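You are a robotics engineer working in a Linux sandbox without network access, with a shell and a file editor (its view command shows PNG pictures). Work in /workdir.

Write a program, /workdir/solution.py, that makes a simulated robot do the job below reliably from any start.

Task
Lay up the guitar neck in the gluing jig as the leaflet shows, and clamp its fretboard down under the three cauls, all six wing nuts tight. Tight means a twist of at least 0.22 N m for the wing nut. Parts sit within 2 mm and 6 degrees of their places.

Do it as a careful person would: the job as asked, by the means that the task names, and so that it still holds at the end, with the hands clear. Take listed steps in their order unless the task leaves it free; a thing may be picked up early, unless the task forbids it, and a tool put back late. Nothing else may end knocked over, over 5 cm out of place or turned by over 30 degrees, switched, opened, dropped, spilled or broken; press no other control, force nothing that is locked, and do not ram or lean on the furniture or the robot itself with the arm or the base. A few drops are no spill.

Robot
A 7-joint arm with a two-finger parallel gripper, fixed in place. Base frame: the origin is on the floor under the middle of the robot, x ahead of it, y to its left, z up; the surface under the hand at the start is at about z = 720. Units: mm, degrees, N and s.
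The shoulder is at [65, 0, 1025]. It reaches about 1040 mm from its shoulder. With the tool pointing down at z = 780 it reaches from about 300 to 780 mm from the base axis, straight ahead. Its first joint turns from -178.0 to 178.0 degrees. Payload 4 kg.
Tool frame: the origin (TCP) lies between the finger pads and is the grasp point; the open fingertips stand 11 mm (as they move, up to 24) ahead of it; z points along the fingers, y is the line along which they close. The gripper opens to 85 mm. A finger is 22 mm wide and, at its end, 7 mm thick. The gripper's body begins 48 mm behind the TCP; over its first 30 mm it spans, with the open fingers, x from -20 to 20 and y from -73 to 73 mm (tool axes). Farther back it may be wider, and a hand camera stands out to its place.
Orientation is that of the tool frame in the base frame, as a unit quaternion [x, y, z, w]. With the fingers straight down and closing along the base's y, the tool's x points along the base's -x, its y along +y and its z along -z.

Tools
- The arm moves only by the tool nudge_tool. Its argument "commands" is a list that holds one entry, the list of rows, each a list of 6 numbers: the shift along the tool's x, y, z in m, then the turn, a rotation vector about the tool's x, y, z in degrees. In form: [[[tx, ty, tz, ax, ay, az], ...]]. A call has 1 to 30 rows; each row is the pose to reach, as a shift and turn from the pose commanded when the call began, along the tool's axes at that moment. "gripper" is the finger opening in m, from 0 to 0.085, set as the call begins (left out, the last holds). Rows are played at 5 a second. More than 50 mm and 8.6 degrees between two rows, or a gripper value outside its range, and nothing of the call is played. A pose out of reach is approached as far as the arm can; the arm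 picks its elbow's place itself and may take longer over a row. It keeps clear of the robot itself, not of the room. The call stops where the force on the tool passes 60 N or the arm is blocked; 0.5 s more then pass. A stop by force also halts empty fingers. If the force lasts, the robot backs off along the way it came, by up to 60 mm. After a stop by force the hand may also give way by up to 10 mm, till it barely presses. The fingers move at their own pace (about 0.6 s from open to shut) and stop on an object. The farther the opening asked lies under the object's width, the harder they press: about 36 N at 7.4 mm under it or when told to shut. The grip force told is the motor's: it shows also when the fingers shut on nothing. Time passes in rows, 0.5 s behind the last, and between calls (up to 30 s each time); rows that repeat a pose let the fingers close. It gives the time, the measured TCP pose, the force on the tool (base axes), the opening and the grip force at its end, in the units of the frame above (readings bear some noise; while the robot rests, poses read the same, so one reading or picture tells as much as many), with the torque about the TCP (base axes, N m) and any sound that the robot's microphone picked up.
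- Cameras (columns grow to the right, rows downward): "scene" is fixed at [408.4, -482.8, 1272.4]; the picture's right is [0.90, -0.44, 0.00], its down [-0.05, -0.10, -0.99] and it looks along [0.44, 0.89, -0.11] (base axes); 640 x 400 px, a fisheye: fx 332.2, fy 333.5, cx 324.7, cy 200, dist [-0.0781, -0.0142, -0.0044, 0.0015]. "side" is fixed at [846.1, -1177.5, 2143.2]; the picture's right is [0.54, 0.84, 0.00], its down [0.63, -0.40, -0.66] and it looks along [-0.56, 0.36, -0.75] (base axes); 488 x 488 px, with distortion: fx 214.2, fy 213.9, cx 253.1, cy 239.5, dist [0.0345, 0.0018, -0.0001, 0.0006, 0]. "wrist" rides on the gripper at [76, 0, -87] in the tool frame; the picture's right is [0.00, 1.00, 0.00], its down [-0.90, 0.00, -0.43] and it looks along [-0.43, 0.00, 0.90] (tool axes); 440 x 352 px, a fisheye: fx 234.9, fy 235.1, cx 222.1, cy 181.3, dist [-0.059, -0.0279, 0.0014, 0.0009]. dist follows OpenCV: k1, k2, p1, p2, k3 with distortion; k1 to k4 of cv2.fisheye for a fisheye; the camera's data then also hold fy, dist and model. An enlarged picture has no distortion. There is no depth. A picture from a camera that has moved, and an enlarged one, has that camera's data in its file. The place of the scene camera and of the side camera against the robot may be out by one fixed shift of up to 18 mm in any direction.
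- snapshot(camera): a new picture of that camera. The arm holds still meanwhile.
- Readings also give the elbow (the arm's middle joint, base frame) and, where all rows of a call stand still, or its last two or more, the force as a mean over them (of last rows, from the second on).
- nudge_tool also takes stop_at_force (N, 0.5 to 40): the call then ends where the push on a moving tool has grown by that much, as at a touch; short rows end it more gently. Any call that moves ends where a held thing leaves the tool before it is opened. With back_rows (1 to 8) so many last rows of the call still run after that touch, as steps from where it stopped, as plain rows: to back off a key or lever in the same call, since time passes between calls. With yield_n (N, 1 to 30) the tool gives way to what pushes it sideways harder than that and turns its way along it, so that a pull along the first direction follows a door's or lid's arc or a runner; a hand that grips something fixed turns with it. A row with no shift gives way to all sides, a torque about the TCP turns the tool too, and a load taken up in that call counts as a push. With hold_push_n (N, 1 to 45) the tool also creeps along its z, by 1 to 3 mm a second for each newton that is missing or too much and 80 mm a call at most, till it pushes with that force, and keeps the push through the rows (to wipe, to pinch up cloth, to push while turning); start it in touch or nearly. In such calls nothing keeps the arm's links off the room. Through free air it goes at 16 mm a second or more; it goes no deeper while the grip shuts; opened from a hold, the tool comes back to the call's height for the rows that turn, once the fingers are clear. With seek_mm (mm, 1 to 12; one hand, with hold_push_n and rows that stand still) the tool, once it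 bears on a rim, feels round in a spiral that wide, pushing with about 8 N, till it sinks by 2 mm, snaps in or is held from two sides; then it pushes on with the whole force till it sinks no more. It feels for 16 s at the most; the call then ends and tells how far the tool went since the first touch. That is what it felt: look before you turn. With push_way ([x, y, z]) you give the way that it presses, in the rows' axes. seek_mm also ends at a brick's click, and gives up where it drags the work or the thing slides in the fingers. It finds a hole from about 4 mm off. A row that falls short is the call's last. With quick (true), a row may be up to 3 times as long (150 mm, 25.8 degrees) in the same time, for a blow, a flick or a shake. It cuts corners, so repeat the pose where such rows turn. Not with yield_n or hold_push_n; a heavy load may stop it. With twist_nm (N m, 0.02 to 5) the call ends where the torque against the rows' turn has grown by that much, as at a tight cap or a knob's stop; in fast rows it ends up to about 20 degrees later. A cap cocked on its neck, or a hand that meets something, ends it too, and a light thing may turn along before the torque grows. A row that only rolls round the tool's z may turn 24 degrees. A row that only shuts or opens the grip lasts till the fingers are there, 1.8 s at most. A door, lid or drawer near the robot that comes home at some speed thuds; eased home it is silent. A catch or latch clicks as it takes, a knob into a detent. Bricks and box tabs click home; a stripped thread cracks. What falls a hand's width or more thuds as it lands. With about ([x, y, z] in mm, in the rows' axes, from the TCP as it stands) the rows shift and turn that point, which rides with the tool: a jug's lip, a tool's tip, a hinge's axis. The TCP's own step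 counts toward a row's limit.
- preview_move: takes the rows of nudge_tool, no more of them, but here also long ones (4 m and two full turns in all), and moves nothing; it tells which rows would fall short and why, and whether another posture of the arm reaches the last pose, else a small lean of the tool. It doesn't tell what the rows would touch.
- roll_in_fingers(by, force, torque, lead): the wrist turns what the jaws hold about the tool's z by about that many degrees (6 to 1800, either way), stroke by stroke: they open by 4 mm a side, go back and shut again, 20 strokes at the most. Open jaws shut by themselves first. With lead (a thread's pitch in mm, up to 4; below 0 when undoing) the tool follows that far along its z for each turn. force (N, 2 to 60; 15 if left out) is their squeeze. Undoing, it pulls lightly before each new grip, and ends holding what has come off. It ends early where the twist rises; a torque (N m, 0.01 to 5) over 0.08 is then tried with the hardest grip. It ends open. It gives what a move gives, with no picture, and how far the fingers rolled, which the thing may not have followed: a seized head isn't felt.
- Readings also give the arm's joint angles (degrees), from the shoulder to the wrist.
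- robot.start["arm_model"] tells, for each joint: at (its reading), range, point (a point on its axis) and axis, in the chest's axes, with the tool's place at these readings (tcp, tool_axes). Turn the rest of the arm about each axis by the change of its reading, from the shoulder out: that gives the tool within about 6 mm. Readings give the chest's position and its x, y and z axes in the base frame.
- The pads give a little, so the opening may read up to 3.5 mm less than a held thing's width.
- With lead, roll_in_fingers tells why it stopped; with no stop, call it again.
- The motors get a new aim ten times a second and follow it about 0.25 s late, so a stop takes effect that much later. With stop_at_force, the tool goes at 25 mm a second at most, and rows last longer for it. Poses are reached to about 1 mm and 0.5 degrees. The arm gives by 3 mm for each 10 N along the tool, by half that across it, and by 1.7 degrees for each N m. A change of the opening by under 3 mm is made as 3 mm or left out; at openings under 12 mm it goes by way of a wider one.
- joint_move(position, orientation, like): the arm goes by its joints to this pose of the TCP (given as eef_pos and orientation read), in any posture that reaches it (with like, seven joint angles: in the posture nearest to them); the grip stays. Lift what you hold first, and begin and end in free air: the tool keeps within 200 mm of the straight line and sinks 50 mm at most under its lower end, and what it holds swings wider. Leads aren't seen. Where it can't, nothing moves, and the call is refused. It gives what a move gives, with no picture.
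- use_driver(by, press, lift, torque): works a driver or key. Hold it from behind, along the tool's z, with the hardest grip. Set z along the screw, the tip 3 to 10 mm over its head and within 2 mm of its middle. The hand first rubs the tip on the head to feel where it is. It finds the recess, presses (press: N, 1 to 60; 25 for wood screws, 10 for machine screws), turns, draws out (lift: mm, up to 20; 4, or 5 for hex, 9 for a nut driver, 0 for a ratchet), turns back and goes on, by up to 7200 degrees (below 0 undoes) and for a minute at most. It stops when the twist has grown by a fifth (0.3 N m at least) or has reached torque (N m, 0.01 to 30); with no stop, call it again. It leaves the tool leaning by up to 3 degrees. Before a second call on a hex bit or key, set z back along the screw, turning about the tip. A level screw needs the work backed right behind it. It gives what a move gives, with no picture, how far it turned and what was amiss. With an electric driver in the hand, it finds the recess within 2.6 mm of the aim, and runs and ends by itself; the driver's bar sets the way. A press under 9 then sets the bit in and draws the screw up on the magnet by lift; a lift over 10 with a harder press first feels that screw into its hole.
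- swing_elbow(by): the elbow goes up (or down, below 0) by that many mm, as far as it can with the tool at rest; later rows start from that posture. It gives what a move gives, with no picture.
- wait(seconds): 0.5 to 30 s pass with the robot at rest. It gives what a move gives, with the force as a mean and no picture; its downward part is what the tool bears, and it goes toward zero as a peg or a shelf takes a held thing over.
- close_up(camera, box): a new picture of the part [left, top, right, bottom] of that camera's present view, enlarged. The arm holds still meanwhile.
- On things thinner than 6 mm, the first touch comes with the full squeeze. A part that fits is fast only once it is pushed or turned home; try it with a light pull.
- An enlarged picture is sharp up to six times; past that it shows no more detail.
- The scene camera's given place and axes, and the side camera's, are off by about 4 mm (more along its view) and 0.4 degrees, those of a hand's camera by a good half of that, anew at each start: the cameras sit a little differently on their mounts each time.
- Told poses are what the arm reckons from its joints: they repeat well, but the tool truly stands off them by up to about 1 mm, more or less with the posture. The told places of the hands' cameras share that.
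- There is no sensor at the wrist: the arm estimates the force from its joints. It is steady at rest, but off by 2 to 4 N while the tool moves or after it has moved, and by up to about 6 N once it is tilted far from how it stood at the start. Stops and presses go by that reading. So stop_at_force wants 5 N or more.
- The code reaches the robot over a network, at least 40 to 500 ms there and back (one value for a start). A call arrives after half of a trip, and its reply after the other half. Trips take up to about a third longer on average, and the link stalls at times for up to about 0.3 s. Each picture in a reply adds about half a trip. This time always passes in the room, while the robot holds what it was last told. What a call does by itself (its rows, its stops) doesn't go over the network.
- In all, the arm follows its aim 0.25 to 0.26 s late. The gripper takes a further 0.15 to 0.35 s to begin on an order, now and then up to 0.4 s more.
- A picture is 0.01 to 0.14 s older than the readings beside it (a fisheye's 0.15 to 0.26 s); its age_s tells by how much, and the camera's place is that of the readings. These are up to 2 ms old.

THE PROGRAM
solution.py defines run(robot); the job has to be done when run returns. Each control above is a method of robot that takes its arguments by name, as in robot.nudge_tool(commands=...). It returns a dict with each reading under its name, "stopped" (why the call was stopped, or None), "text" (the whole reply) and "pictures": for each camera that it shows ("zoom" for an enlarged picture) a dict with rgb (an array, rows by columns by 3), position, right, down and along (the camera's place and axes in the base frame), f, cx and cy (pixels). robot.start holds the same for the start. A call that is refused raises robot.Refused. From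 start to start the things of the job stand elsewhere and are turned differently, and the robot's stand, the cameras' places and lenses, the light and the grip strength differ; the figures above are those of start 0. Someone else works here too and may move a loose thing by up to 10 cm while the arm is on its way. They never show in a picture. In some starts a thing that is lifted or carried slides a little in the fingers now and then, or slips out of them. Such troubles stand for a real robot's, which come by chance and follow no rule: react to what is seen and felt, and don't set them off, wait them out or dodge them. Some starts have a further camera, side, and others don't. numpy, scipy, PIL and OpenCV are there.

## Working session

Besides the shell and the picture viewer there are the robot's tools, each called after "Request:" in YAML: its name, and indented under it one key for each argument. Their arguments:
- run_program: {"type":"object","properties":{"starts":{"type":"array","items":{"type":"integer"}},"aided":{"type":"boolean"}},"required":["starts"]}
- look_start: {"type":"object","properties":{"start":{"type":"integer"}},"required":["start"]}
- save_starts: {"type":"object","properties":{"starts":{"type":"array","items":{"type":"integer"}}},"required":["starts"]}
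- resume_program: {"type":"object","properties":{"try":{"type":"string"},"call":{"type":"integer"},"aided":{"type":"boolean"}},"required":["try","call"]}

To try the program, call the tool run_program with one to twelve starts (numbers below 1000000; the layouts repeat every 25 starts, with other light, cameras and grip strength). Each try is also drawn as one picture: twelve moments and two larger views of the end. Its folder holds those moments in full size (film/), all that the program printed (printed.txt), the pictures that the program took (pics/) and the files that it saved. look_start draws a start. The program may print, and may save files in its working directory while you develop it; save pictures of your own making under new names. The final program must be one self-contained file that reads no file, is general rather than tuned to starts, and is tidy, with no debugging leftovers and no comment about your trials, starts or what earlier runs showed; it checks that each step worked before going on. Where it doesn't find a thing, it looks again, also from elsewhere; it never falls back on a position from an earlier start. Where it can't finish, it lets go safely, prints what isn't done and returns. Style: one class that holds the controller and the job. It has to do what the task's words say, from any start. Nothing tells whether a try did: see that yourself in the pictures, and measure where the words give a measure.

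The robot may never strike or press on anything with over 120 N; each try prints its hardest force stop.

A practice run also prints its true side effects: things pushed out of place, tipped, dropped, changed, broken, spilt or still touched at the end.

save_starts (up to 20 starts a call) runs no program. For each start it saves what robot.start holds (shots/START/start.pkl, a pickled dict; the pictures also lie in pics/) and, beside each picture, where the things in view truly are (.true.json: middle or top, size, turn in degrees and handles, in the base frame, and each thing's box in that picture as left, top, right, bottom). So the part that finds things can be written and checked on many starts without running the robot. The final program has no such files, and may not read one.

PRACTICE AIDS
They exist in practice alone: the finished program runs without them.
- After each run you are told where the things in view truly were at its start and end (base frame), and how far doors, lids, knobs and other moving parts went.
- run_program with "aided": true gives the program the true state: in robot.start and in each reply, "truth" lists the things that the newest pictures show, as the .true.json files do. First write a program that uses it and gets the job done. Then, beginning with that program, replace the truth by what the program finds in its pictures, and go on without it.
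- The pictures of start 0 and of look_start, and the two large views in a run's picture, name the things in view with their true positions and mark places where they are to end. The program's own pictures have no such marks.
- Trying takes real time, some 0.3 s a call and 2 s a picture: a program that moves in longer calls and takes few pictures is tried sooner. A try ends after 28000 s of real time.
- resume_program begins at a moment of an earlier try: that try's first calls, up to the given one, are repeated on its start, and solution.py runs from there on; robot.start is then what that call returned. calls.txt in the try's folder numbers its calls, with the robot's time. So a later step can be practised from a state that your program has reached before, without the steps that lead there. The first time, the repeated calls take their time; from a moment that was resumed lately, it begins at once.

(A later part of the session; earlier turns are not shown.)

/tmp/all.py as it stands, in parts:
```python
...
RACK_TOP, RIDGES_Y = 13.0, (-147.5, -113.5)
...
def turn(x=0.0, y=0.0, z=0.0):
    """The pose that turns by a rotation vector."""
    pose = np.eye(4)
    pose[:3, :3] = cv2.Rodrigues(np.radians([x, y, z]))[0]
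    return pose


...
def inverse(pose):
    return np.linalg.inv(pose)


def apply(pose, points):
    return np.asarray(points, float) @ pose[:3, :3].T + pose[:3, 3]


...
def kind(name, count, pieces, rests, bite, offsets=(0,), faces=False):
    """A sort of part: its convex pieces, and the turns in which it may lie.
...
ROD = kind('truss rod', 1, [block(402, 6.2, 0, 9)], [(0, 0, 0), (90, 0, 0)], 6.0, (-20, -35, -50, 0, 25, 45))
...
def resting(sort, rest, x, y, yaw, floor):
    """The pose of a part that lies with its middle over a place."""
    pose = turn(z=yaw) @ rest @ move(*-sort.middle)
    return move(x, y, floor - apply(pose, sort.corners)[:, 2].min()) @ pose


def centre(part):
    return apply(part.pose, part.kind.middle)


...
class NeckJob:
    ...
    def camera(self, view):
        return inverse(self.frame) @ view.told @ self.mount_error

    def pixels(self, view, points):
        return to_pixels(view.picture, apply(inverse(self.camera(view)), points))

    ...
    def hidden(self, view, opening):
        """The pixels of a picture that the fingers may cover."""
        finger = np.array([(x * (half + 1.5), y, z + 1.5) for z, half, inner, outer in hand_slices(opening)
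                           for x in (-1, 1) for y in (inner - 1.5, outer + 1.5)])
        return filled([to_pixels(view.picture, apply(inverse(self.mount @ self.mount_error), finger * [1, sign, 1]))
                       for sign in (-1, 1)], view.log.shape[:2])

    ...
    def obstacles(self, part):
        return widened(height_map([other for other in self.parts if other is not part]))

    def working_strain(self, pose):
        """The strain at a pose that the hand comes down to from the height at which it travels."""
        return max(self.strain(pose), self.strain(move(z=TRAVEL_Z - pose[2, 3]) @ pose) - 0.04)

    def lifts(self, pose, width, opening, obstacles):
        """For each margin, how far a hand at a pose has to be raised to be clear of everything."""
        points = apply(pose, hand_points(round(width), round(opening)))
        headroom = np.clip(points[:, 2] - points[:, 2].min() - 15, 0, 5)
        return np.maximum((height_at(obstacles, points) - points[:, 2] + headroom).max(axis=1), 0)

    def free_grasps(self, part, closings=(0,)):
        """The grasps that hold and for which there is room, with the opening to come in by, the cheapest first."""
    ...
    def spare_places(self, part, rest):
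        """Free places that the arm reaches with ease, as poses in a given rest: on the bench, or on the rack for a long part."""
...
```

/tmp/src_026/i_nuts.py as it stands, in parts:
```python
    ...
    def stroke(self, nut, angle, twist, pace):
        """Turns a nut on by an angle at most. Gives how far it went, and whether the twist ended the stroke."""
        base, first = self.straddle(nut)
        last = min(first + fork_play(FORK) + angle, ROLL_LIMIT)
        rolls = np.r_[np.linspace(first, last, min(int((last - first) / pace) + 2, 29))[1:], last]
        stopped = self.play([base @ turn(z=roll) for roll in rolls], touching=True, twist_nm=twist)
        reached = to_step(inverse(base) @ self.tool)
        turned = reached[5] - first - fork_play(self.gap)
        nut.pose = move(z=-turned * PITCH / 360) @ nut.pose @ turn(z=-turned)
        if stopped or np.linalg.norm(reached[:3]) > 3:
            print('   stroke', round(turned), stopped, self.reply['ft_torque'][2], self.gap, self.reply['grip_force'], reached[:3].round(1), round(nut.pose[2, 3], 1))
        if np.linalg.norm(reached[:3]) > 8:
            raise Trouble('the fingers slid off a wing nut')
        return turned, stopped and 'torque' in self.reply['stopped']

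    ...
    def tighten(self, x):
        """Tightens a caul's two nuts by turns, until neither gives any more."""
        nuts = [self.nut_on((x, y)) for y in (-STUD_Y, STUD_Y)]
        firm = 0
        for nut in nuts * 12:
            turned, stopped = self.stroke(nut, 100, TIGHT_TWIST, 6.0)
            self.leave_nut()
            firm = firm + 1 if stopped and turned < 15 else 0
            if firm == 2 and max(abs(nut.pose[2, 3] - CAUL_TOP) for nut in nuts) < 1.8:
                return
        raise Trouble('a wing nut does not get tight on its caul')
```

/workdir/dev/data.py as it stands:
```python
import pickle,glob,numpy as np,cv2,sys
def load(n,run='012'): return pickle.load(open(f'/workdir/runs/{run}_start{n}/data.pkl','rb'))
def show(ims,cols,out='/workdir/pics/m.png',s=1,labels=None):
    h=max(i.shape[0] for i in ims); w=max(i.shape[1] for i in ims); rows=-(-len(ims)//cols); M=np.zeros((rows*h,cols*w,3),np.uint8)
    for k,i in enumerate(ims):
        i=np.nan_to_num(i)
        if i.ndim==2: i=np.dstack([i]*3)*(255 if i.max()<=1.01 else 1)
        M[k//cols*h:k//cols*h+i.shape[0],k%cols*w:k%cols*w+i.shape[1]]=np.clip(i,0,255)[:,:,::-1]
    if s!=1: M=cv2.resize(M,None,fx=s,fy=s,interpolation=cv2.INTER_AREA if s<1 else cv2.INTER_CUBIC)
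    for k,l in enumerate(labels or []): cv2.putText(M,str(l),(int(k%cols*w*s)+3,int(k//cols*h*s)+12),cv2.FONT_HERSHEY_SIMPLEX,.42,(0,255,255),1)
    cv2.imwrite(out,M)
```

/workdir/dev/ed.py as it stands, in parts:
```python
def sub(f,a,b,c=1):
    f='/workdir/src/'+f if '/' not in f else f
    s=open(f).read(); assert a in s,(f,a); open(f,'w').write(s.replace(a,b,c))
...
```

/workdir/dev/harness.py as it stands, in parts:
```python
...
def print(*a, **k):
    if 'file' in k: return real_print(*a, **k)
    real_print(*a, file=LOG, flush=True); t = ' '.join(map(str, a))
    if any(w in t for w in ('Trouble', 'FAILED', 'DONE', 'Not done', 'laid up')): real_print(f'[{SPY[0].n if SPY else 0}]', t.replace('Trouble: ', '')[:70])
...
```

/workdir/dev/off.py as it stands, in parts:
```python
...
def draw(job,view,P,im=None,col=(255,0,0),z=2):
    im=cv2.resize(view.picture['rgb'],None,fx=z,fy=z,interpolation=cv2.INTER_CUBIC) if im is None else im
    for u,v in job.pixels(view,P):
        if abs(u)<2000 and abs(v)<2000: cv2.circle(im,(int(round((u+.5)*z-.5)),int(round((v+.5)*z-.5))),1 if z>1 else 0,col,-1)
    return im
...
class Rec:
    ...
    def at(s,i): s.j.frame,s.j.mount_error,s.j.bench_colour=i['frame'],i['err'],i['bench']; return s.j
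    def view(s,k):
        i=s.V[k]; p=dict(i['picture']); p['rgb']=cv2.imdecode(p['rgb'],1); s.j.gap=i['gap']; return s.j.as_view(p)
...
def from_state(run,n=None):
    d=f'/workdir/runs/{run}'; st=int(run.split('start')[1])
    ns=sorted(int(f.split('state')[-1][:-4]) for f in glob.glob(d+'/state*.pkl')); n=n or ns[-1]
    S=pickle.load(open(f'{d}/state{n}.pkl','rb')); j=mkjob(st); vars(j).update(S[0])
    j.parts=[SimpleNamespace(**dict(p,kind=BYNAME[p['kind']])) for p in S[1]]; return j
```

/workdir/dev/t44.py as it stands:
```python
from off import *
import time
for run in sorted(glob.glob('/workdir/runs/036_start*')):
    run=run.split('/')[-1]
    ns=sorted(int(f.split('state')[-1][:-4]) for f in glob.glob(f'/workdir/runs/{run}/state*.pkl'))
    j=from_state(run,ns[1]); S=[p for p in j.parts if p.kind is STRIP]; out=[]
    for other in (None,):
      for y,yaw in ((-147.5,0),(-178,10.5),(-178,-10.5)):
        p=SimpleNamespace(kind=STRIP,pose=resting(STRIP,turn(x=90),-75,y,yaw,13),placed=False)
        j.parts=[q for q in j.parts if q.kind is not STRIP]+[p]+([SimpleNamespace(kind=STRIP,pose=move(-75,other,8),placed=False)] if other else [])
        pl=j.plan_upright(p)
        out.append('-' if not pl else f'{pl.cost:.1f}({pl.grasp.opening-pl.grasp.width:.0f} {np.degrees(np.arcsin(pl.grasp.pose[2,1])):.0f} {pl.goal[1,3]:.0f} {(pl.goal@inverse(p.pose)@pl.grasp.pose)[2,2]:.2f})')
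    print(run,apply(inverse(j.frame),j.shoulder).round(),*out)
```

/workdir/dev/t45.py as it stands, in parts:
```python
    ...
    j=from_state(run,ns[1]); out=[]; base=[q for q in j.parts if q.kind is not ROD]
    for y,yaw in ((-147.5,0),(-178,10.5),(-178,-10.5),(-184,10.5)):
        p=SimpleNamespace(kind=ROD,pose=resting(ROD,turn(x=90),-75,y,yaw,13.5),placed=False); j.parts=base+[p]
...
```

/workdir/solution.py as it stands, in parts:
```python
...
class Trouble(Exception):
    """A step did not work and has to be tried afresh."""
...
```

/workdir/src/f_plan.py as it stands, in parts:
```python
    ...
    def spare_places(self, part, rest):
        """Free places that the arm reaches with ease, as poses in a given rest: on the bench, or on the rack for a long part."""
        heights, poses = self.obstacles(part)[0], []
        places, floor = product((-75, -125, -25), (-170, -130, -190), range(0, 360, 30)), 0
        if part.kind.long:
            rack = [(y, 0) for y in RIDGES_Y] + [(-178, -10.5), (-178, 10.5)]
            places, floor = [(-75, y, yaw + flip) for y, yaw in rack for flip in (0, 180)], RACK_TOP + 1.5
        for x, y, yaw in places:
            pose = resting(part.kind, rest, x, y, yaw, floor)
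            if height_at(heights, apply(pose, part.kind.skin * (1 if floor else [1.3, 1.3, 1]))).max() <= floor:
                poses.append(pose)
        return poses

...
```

```bash
cd /workdir/dev; cat off.py | head -40; cat > t46.py <<'EOF'
from off import *
for run in ('036_start50','036_start51','036_start54','036_start55'):
    ns=sorted(int(f.split('state')[-1][:-4]) for f in glob.glob(f'/workdir/runs/{run}/state*.pkl'))
    j=from_state(run,ns[1]); base=[q for q in j.parts if q.kind is not ROD]
    print(run,[(q.kind.name,centre(q).round(0)) for q in base if q.kind.long])
    for y,yaw in ((-178,10.5),(-178,-10.5)):
        p=SimpleNamespace(kind=ROD,pose=resting(ROD,turn(x=90),-75,y,yaw,13.5),placed=False); j.parts=base+[p]
        G=[g for g in j.free_grasps(p) if abs(g.pose[2,1])>.5]
        print('  grasps',len(G),[(round(g.cost,1),g.square,round(np.degrees(np.arcsin(g.pose[2,1])))) for g in G[:6]])
        for rest in [turn(x=half + sign * 22) for half in (0, 180) for sign in (-1, 1)]:
            S=j.spare_places(p,rest); ob=j.obstacles(p); o=[]
            for g in G[:4]:
                for goal in S:
                    pose=goal@inverse(p.pose)@g.pose
                    if pose[2,2]<-0.45: o.append((round(pose[2,2],2),round(j.working_strain(pose),2),j.lifts(pose,g.width,g.width+9,ob).round(0).tolist()))
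            print('   ',len(S),o[:3])
EOF
python3 t46.py
```

```text
import sys,pickle,glob; sys.path.insert(0,'/workdir/dev')
for f in sorted(glob.glob('/workdir/src/*.py')): exec(compile(open(f).read() if False else '', f, 'exec'))
exec(compile(''.join(open(f).read() for f in sorted(glob.glob('/workdir/src/*.py'))),'/tmp/all.py','exec'))
open('/tmp/all.py','w').write(''.join(open(f).read() for f in sorted(glob.glob('/workdir/src/*.py'))))
from data import load, show
from lay import truth, frame
np.set_printoptions(precision=2,suppress=True,linewidth=170)
def mkjob(n):
    return NeckJob(SimpleNamespace(start=pickle.load(open(f'/workdir/shots/{n%25}/start.pkl','rb'))))
def draw(job,view,P,im=None,col=(255,0,0),z=2):
    im=cv2.resize(view.picture['rgb'],None,fx=z,fy=z,interpolation=cv2.INTER_CUBIC) if im is None else im
    for u,v in job.pixels(view,P):
        if abs(u)<2000 and abs(v)<2000: cv2.circle(im,(int(round((u+.5)*z-.5)),int(round((v+.5)*z-.5))),1 if z>1 else 0,col,-1)
    return im
NAME={'truss rod':ROD,'carbon strip':STRIP,'slotted fretboard':BOARD,'bone nut':BONE,'cork-faced caul':CAUL,'wing nut':NUT}
def bench_col(j,V): j.bench_colour=np.median(np.vstack([v.log[j.bare_bench(v)][::7] for v in V]),axis=0)

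BYNAME={k.name:k for k in KINDS}
class Rec:
    def __init__(s,run):
        s.dir=f'/workdir/runs/{run}'; s.n=int(s.dir.split('start')[1]); s.items=[]; f=open(s.dir+'/rec.pkl','rb')
        while True:
            try: s.items.append(pickle.load(f))
            except Exception: break
        s.V={i['id']:i for i in s.items if i['what']=='view'}; s.j=mkjob(s.n); s.j.mount=move(75.5,-.4,-86.8)@move(*-s.j.mount[:3,3])@s.j.mount
    def at(s,i): s.j.frame,s.j.mount_error,s.j.bench_colour=i['frame'],i['err'],i['bench']; return s.j
    def view(s,k):
        i=s.V[k]; p=dict(i['picture']); p['rgb']=cv2.imdecode(p['rgb'],1); s.j.gap=i['gap']; return s.j.as_view(p)
    def of(s,what,kind=None): return [i for i in s.items if i['what']==what and (kind is None or i.get('kind','').startswith(kind))]
def outline(j,v,p,z=1):
    P=silhouette(shown_pieces(p.kind,p.pose),v,inverse(j.camera(v))@p.pose); return draw(j,v,apply(p.pose,P[:,0]),z=z)
def from_state(run,n=None):
    d=f'/workdir/runs/{run}'; st=int(run.split('start')[1])
    ns=sorted(int(f.split('state')[-1][:-4]) for f in glob.glob(d+'/state*.pkl')); n=n or ns[-1]
    S=pickle.load(open(f'{d}/state{n}.pkl','rb')); j=mkjob(st); vars(j).update(S[0])
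    j.parts=[SimpleNamespace(**dict(p,kind=BYNAME[p['kind']])) for p in S[1]]; return j
036_start50 [('fretboard', array([ -74., -220.,   11.])), ('carbon strip', array([ -76., -130.,   12.])), ('carbon strip', array([-74., -96.,  12.]))]
  grasps 18 [(np.float64(2.6), np.True_, -40), (np.float64(2.6), np.True_, 40), (np.float64(2.7), np.True_, -35), (np.float64(2.7), np.True_, 35), (np.float64(2.7), np.True_, -40), (np.float64(2.7), np.True_, 40)]
    4 []
    4 []
    4 [(np.float64(-0.88), np.float64(1.47), [0.0, 0.0, 0.0, 0.0]), (np.float64(-0.88), np.float64(0.07), [10.0, 10.0, 10.0, 7.0]), (np.float64(-0.88), np.float64(1.42), [10.0, 10.0, 10.0, 10.0])]
    4 []
  grasps 14 [(np.float64(2.6), np.True_, -40), (np.float64(2.6), np.True_, 40), (np.float64(2.7), np.True_, -35), (np.float64(2.7), np.True_, 35), (np.float64(2.9), np.True_, -35), (np.float64(2.9), np.True_, 35)]
    4 []
    4 []
    4 [(np.float64(-0.88), np.float64(1.47), [0.0, 0.0, 0.0, 0.0]), (np.float64(-0.88), np.float64(0.08), [9.0, 9.0, 9.0, 9.0]), (np.float64(-0.88), np.float64(1.43), [9.0, 9.0, 9.0, 9.0])]
    4 []
036_start51 [('fretboard', array([ -74., -220.,   11.])), ('carbon strip', array([ -76., -130.,   12.])), ('carbon strip', array([-76., -96.,  12.]))]
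  grasps 12 [(np.float64(3.0), np.True_, -35), (np.float64(3.0), np.True_, 35), (np.float64(3.2), np.True_, -35), (np.float64(3.2), np.True_, 35), (np.float64(3.3), np.True_, -40), (np.float64(3.3), np.True_, 40)]
    4 []
    4 []
    4 [(np.float64(-0.84), np.float64(1.49), [0.0, 0.0, 0.0, 0.0]), (np.float64(-0.84), np.float64(0.68), [11.0, 11.0, 8.0, 8.0]), (np.float64(-0.84), np.float64(1.46), [11.0, 11.0, 11.0, 8.0])]
    4 []
  grasps 12 [(np.float64(2.9), np.True_, -35), (np.float64(2.9), np.True_, 35), (np.float64(3.1), np.True_, -40), (np.float64(3.1), np.True_, 40), (np.float64(3.1), np.True_, -35), (np.float64(3.1), np.True_, 35)]
    4 []
    4 []
    4 [(np.float64(-0.84), np.float64(1.49), [0.0, 0.0, 0.0, 0.0]), (np.float64(-0.84), np.float64(0.68), [11.0, 11.0, 8.0, 8.0]), (np.float64(-0.84), np.float64(1.46), [11.0, 11.0, 11.0, 8.0])]
    4 []
036_start54 [('fretboard', array([ -74., -220.,   11.])), ('carbon strip', array([-76., -96.,  12.])), ('carbon strip', array([ -76., -130.,   12.]))]
  grasps 18 [(np.float64(2.4), np.True_, -40), (np.float64(2.4), np.True_, 40), (np.float64(2.5), np.True_, -40), (np.float64(2.5), np.True_, 40), (np.float64(2.7), np.True_, -35), (np.float64(2.7), np.True_, 35)]
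    4 []
    4 []
    4 [(np.float64(-0.88), np.float64(1.68), [0.0, 0.0, 0.0, 0.0]), (np.float64(-0.88), 0, [10.0, 10.0, 10.0, 7.0]), (np.float64(-0.88), np.float64(1.49), [10.0, 10.0, 10.0, 10.0])]
    4 []
  grasps 14 [(np.float64(2.4), np.True_, -40), (np.float64(2.4), np.True_, 40), (np.float64(2.7), np.True_, -35), (np.float64(2.7), np.True_, 35), (np.float64(2.9), np.True_, -35), (np.float64(2.9), np.True_, 35)]
    4 []
    4 []
    4 [(np.float64(-0.88), np.float64(1.71), [0.0, 0.0, 0.0, 0.0]), (np.float64(-0.88), 0, [9.0, 9.0, 9.0, 9.0]), (np.float64(-0.88), np.float64(1.49), [9.0, 9.0, 9.0, 9.0])]
    4 []
036_start55 [('fretboard', array([ -74., -220.,   11.])), ('carbon strip', array([ -76., -130.,   12.])), ('carbon strip', array([-76., -96.,  12.]))]
  grasps 12 [(np.float64(2.9), np.True_, -35), (np.float64(2.9), np.True_, 35), (np.float64(3.0), np.True_, -35), (np.float64(3.0), np.True_, 35), (np.float64(3.1), np.True_, -40), (np.float64(3.1), np.True_, 40)]
    4 []
    4 []
    4 [(np.float64(-0.84), np.float64(1.46), [0.0, 0.0, 0.0, 0.0]), (np.float64(-0.84), np.float64(0.89), [11.0, 11.0, 8.0, 8.0]), (np.float64(-0.84), np.float64(1.43), [11.0, 11.0, 11.0, 8.0])]
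    4 []
  grasps 6 [(np.float64(3.2), np.True_, -35), (np.float64(3.2), np.True_, 35), (np.float64(3.4), np.True_, -35), (np.float64(3.4), np.True_, 35), (np.float64(3.8), np.True_, -35), (np.float64(3.8), np.True_, 35)]
    4 []
    4 []
    4 [(np.float64(-0.84), np.float64(1.46), [0.0, 0.0, 0.0, 0.0]), (np.float64(-0.84), np.float64(0.89), [11.0, 11.0, 8.0, 8.0]), (np.float64(-0.84), np.float64(1.43), [11.0, 11.0, 11.0, 8.0])]
    4 []
```

```bash
cd /workdir; ls runs | tail -30; ls runs/036_start50 runs/036_start50/pics | head -60; grep -n "rack" shots/0/pics/*.true.json | head
```

```text
027_start34
027_start35
027_start36
031_start25
032_start25
033_start25
034_start25
035_start25
036_start50
036_start51
036_start52
036_start53
036_start54
036_start55
036_start56
036_start57
036_start58
036_start59
036_start60
036_start61
037_start51
038_start51
039_start52
040_start52
041_start52
042_start50
043_start50
044_start50
045_start50
046_start50
runs/036_start50:
calls.txt
film
film.png
log.txt
moves.txt
pics
printed.txt
rec.pkl
solution.py
state123.pkl
state148.pkl
state193.pkl
state211.pkl
state229.pkl
state27.pkl
state311.pkl
state389.pkl
state504.pkl
state529.pkl
state593.pkl
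state675.pkl
state69.pkl
state701.pkl
state767.pkl
state857.pkl
state887.pkl
state897.pkl
state908.pkl
state918.pkl
state920.pkl
state921.pkl
state96.pkl

runs/036_start50/pics:
000_scene.json
000_scene.png
000_side.json
000_side.png
000_wrist.json
000_wrist.png
002_wrist.json
002_wrist.png
005_zoom.json
005_zoom.png
007_zoom.json
007_zoom.png
010_zoom.json
010_zoom.png
012_zoom.json
012_zoom.png
015_zoom.json
015_zoom.png
019_zoom.json
019_zoom.png
022_zoom.json
022_zoom.png
024_zoom.json
024_zoom.png
027_zoom.json
```

```bash
cd /workdir/dev; cat t37.py; python3 - <<'EOF'
from off import *
R=Rec('036_start50')
# find views that see the rack support at x=75,y=-170 with the rod gone
best=[]
for k,i in R.V.items():
    if i['call']<70: continue
    j=R.at(i); v=R.view(k)
    for x in (75,-225.5):
        c=apply(inverse(j.camera(v)),(x,-170,10)); px=j.pixels(v,np.array([x,-170,10.]))
        h,w=v.hidden.shape
        if 40<px[0]<w-40 and 40<px[1]<h-40: best.append((v.picture['f']/c[2],k,i['call'],x))
best.sort(reverse=True); print(best[:6])
ims=[]
for _,k,c,x in best[:2]:
    j=R.at(R.V[k]); v=R.view(k)
    ims.append(draw(j,v,np.array([(x,y,13.) for y in range(-250,-80,10)]),z=2))
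cv2.imwrite('/tmp/a.png',np.hstack([cv2.resize(i,(700,700)) for i in ims])[...,::-1])
EOF
```

```text
from off import *
R=Rec(sys.argv[1]); calls=list(map(int,sys.argv[2:])); ims=[]
for i in R.of('view'):
    if i['call'] in calls:
        v=R.view(i['id']); im=cv2.resize(v.picture['rgb'],(300,300),interpolation=cv2.INTER_AREA); cv2.putText(im,str(i['call']),(5,25),0,0.8,(255,0,0),2); ims.append(im)
while len(ims)>5 and len(ims)%5: ims.append(ims[0]*0)
cv2.imwrite('/tmp/a.png',np.vstack([np.hstack(ims[k:k+5]) for k in range(0,len(ims),5)])[...,::-1])
[(np.float64(2.9739016858052745), 36, 125, -225.5), (np.float64(2.7954510143852045), 31, 100, -225.5), (np.float64(2.6068824957898795), 32, 103, 75), (np.float64(2.599321606067049), 30, 98, -225.5), (np.float64(2.459281129159229), 33, 105, 75), (np.float64(1.5722615654051266), 144, 605, 75)]
```

View /tmp/a.png

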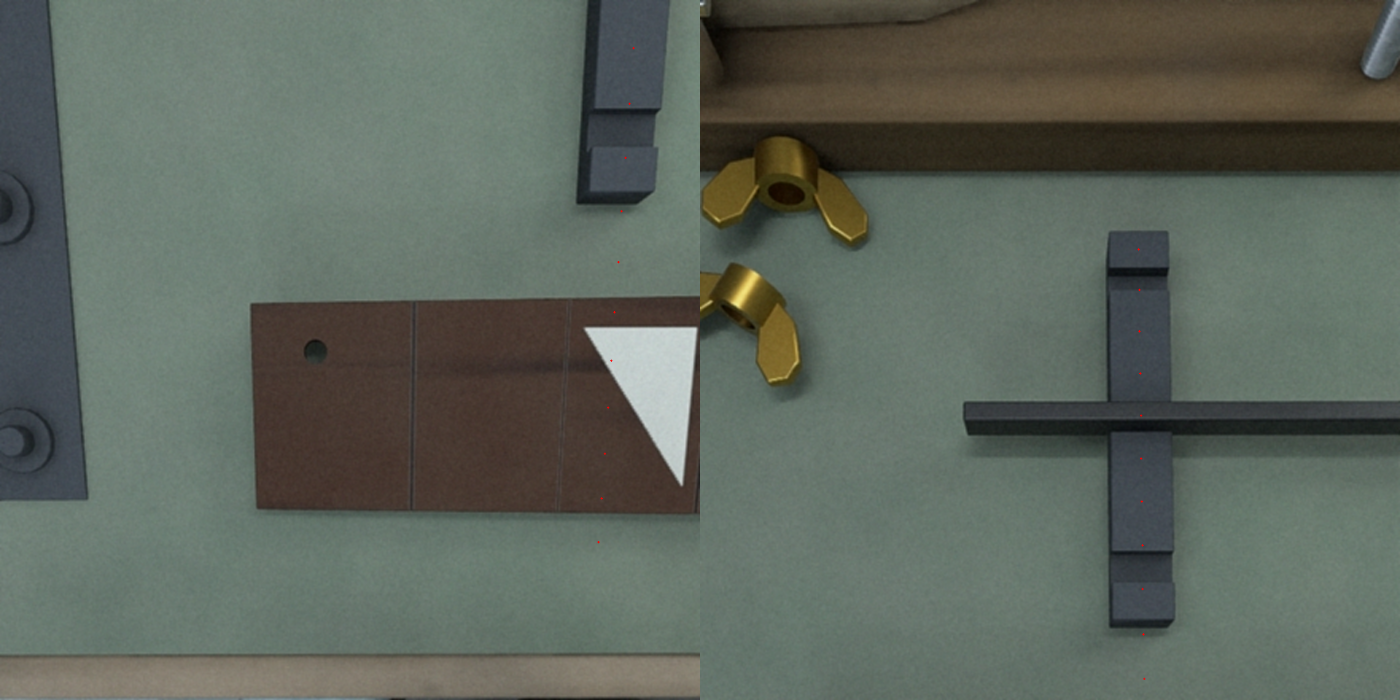

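```bash
cd /workdir/dev; cat ed.py; python3 - <<'EOF'
import re
p='/workdir/src/f_plan.py'; s=open(p).read()
s=s.replace("rack = [(y, 0) for y in RIDGES_Y] + [(-178, -10.5), (-178, 10.5)]","rack = [(y, 0) for y in RIDGES_Y + (-154,)] + [(-178, -10.5), (-178, 10.5)]")
open(p,'w').write(s)
EOF
python3 t45.py; python3 t44.py | tail -12
```

```text
def sub(f,a,b,c=1):
    f='/workdir/src/'+f if '/' not in f else f
    s=open(f).read(); assert a in s,(f,a); open(f,'w').write(s.replace(a,b,c))
def between(f,a,b,new):
    f='/workdir/src/'+f if '/' not in f else f
    s=open(f).read(); i=s.index(a); k=s.index(b,i) if b else len(s); open(f,'w').write(s[:i]+new+s[k:])
036_start50 0:- 18:3.6(8 40 -156 -0.88) 14:3.8(14 -40 -156 -0.88) 16:3.9(14 35 -156 -0.84) [ -75.  -154.    17.6]
036_start51 0:- 12:4.5(8 40 -156 -0.88) 12:4.5(14 -35 -156 -0.84) 12:4.5(14 35 -156 -0.84) [ -75.  -154.    17.6]
036_start54 0:- 18:3.4(8 40 -156 -0.88) 14:3.6(14 -40 -156 -0.88) 16:3.8(14 40 -156 -0.88) [ -75.  -154.    17.6]
036_start55 0:- 12:4.4(8 40 -156 -0.88) 6:5.0(14 -35 -156 -0.84) 12:4.7(14 35 -156 -0.84) [ -75.  -154.    17.6]
036_start50 [   2. -595.  305.] 2.7(14 40 -110 -1.00) 2.3(8 -45 -110 -1.00) 2.1(8 -45 -110 -1.00)
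036_start51 [   2. -645.  305.] 3.4(14 -35 -110 -1.00) 2.9(14 -40 -110 -1.00) 2.7(14 -40 -110 -1.00)
036_start52 [  51. -595.  305.] 2.7(14 40 -110 -1.00) 2.5(8 -45 -110 -1.00) 2.1(8 -45 -110 -1.00)
036_start53 [ 108. -577.  306.] 2.6(14 40 -110 -1.00) 2.4(8 -45 -110 -1.00) 2.0(8 -45 -110 -1.00)
036_start54 [   1. -528.  305.] 2.0(8 45 -110 -1.00) 1.9(8 -45 -110 -1.00) 1.9(8 -45 -110 -1.00)
036_start55 [-198. -652.  305.] 3.8(14 35 -110 -1.00) 2.8(14 40 -110 -1.00) 3.1(14 -35 -110 -1.00)
036_start56 [   0. -603.  305.] 2.8(14 40 -110 -1.00) 2.4(8 -45 -110 -1.00) 2.2(8 -45 -110 -1.00)
036_start57 [-251. -604.  305.] 3.0(14 40 -110 -1.00) 2.3(8 45 -110 -1.00) 2.7(14 -40 -110 -1.00)
036_start58 [  57. -576.  305.] 2.5(8 45 -110 -1.00) 2.2(8 45 -110 -1.00) 1.9(8 -45 -110 -1.00)
036_start59 [ 110. -578.  305.] 2.6(14 40 -110 -1.00) 2.4(8 -45 -110 -1.00) 2.0(8 -45 -110 -1.00)
036_start60 [  53. -647.  306.] 3.5(14 -35 -110 -1.00) 3.1(14 -35 -110 -1.00) 2.7(14 -40 -110 -1.00)
036_start61 [  60. -582.  304.] 2.6(14 40 -110 -1.00) 2.3(8 -45 -110 -1.00) 2.0(8 -45 -110 -1.00)
```

```bash
cd /workdir/dev; sed -i 's/for y,yaw in ((-147.5,0),(-178,10.5),(-178,-10.5),(-184,10.5)):/for y,yaw in ((-154,0),(-154,180),(-178,10.5),(-178,-10.5)):/' t45.py; python3 t45.py; cat exp_h.py
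```

```text
036_start50 12:5.6(5 -35 -156 -0.84) 12:6.0(5 -35 -152 -0.84) 18:3.6(8 40 -156 -0.88) 14:3.8(14 -40 -156 -0.88) [ -75.  -154.    17.6]
036_start51 6:6.5(5 -35 -156 -0.84) 6:6.8(5 -35 -152 -0.84) 12:4.5(8 40 -156 -0.88) 12:4.5(14 -35 -156 -0.84) [ -75.  -154.    17.6]
036_start54 12:5.5(5 -35 -156 -0.84) 12:5.8(5 -35 -152 -0.84) 18:3.4(8 40 -156 -0.88) 14:3.6(14 -40 -156 -0.88) [ -75.  -154.    17.6]
036_start55 6:6.9(5 35 -156 -0.84) 2:7.3(5 -35 -152 -0.84) 12:4.4(8 40 -156 -0.88) 6:5.0(14 -35 -156 -0.84) [ -75.  -154.    17.6]
def run(robot):
    spy, job, say = begin(robot, STATE); job.reset_aim(); measure = job.measure
    def m(guess):
        r = measure(guess)
        print('DONE', [(apply(inverse(job.frame), t['centre']).round().astype(int).tolist(), t['tilt']) for t in spy.truth if guess.kind.name in t['name']], r and upright(r)); return r
    job.measure = m
    global ATTEMPTS; ATTEMPTS = 3
    try:
        for sort, (x, y, z, yaw), seat in ((ROD, (0, -6, 56, 5), (5.7, 0)),):
            goals = [move(x, y, z) @ turn(z=yaw + f) @ turn(x=r) for f in (0, 180) for r in (44, -44, 39, -39)]
            goal = job.fetch(sort, goals, 6); job.carry(goal); job.let_go(goal); job.surveyed = False
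            print('DONE', job.attempt(job.lay_bar, sort, *seat)); say('bar')
    except Exception: traceback.print_exc(file=__import__('sys').stdout)
```

```bash
cd /workdir/dev; python3 - <<'EOF'
from ed import *
sub('i_nuts.py',"        if stopped or np.linalg.norm(reached[:3]) > 3:\n            print('   stroke'","        if stopped or np.linalg.norm(reached[:3]) > 3: print('   stroke'")
sub('i_nuts.py',"        raise Trouble('a wing nut does not get tight on its caul')\n\n\n","        raise Trouble('a wing nut does not get tight on its caul')\n\n") if open('/workdir/src/i_nuts.py').read().endswith("caul')\n\n\n") else None
EOF
cat > build.sh <<'EOF'
#!/bin/bash
# build.sh [experiment]  -> solution.py
cd /workdir
if [ -z "$1" ]; then cat src/*.py | grep -v "print('   " > solution.py; else cat src/*.py dev/harness.py dev/state.py dev/$1.py > solution.py; fi
python3 -m py_compile solution.py; wc -l solution.py
EOF
./build.sh; cd ..; grep -n "print(" solution.py; grep -n -B3 -A1 "^    # ------" solution.py | head -80; awk 'length>130' solution.py | wc -l
```

```text
1717 solution.py
1697:                print(f'Trouble: {trouble}.')
1711:            print('Not done: ' + ', '.join(name for name, *_ in steps) + '.')
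1713:            print('The neck is laid up, and all six wing nuts are tight.')
512-        self.surveyed, self.astray = False, False
513-        self.held = None
514-
515:    # ------------------------------------------------------------------ moving
516-
--
676-    def set_fingers(self, opening):
677-        self.play([self.aim], touching=True, gripper=opening / 1000)
678-
679:    # ------------------------------------------------------------------ taking pictures
680-
--
722-        self.travel(poses[costs.argmin()], gripper=0.085)
723-        return self.shoot(target, size)
724-
725:    # ------------------------------------------------------------------ fitting shapes to pictures
726-
--
808-        self.mount_error = self.mount_error @ from_step(change[6:])
809-        return share
810-
811:    # ------------------------------------------------------------------ finding the jig
812-
--
883-        self.frame = self.frame @ move(z=np.mean(heights) - NECK_TOP)
884-        if self.calibrate(views, 0.01) < 0.7 or np.ptp(heights) > 2:
885-            raise Trouble('the neck does not show where the jig seemed to be')
886:    # ------------------------------------------------------------------ finding parts
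887-
--
1129-                    return part
1130-        raise Trouble(f'no {sort.name} was found')
1131-
1132:    # ------------------------------------------------------------------ planning
1133-
--
1266-                    break
1267-        return min(plans, key=lambda plan: plan[0])[1:] if plans else None
1268-
1269:    # ------------------------------------------------------------------ handling parts
1270-
--
1395-            part = self.measure(part) or self.locate(sort)
1396-        raise Trouble(f'the {sort.name} does not come to lie well')
1397-
1398:    # ------------------------------------------------------------------ the steps of the job
1399-
--
1538-        caul = self.put_in(CAUL, goals, STUD_TOP - BOARD_TOP, 0, search(1.8, 4, 2.0))
1539-        self.check_top(caul, [(x, 0)], CAUL_TOP)
1540-
1541:    # ------------------------------------------------------------------ the wing nuts
1542-
--
1648-        raise Trouble('a wing nut does not get tight on its caul')
1649-
1650-
1651:    # ------------------------------------------------------------------ the whole job
1652-
8
```

```bash
cd /workdir; echo >> src/d_jig.py; sed -i '1{/^$/d}' src/j_work.py; dev/build.sh; grep -n -B2 "^    # ------" solution.py | grep -A2 -B2 "whole job\|finding parts"; cp solution.py dev/final_1.py
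```

```text
1717 solution.py
885-            raise Trouble('the neck does not show where the jig seemed to be')
886-
887:    # ------------------------------------------------------------------ finding parts
--
1131-        raise Trouble(f'no {sort.name} was found')
--
1649-        raise Trouble('a wing nut does not get tight on its caul')
1650-
1651:    # ------------------------------------------------------------------ the whole job
```

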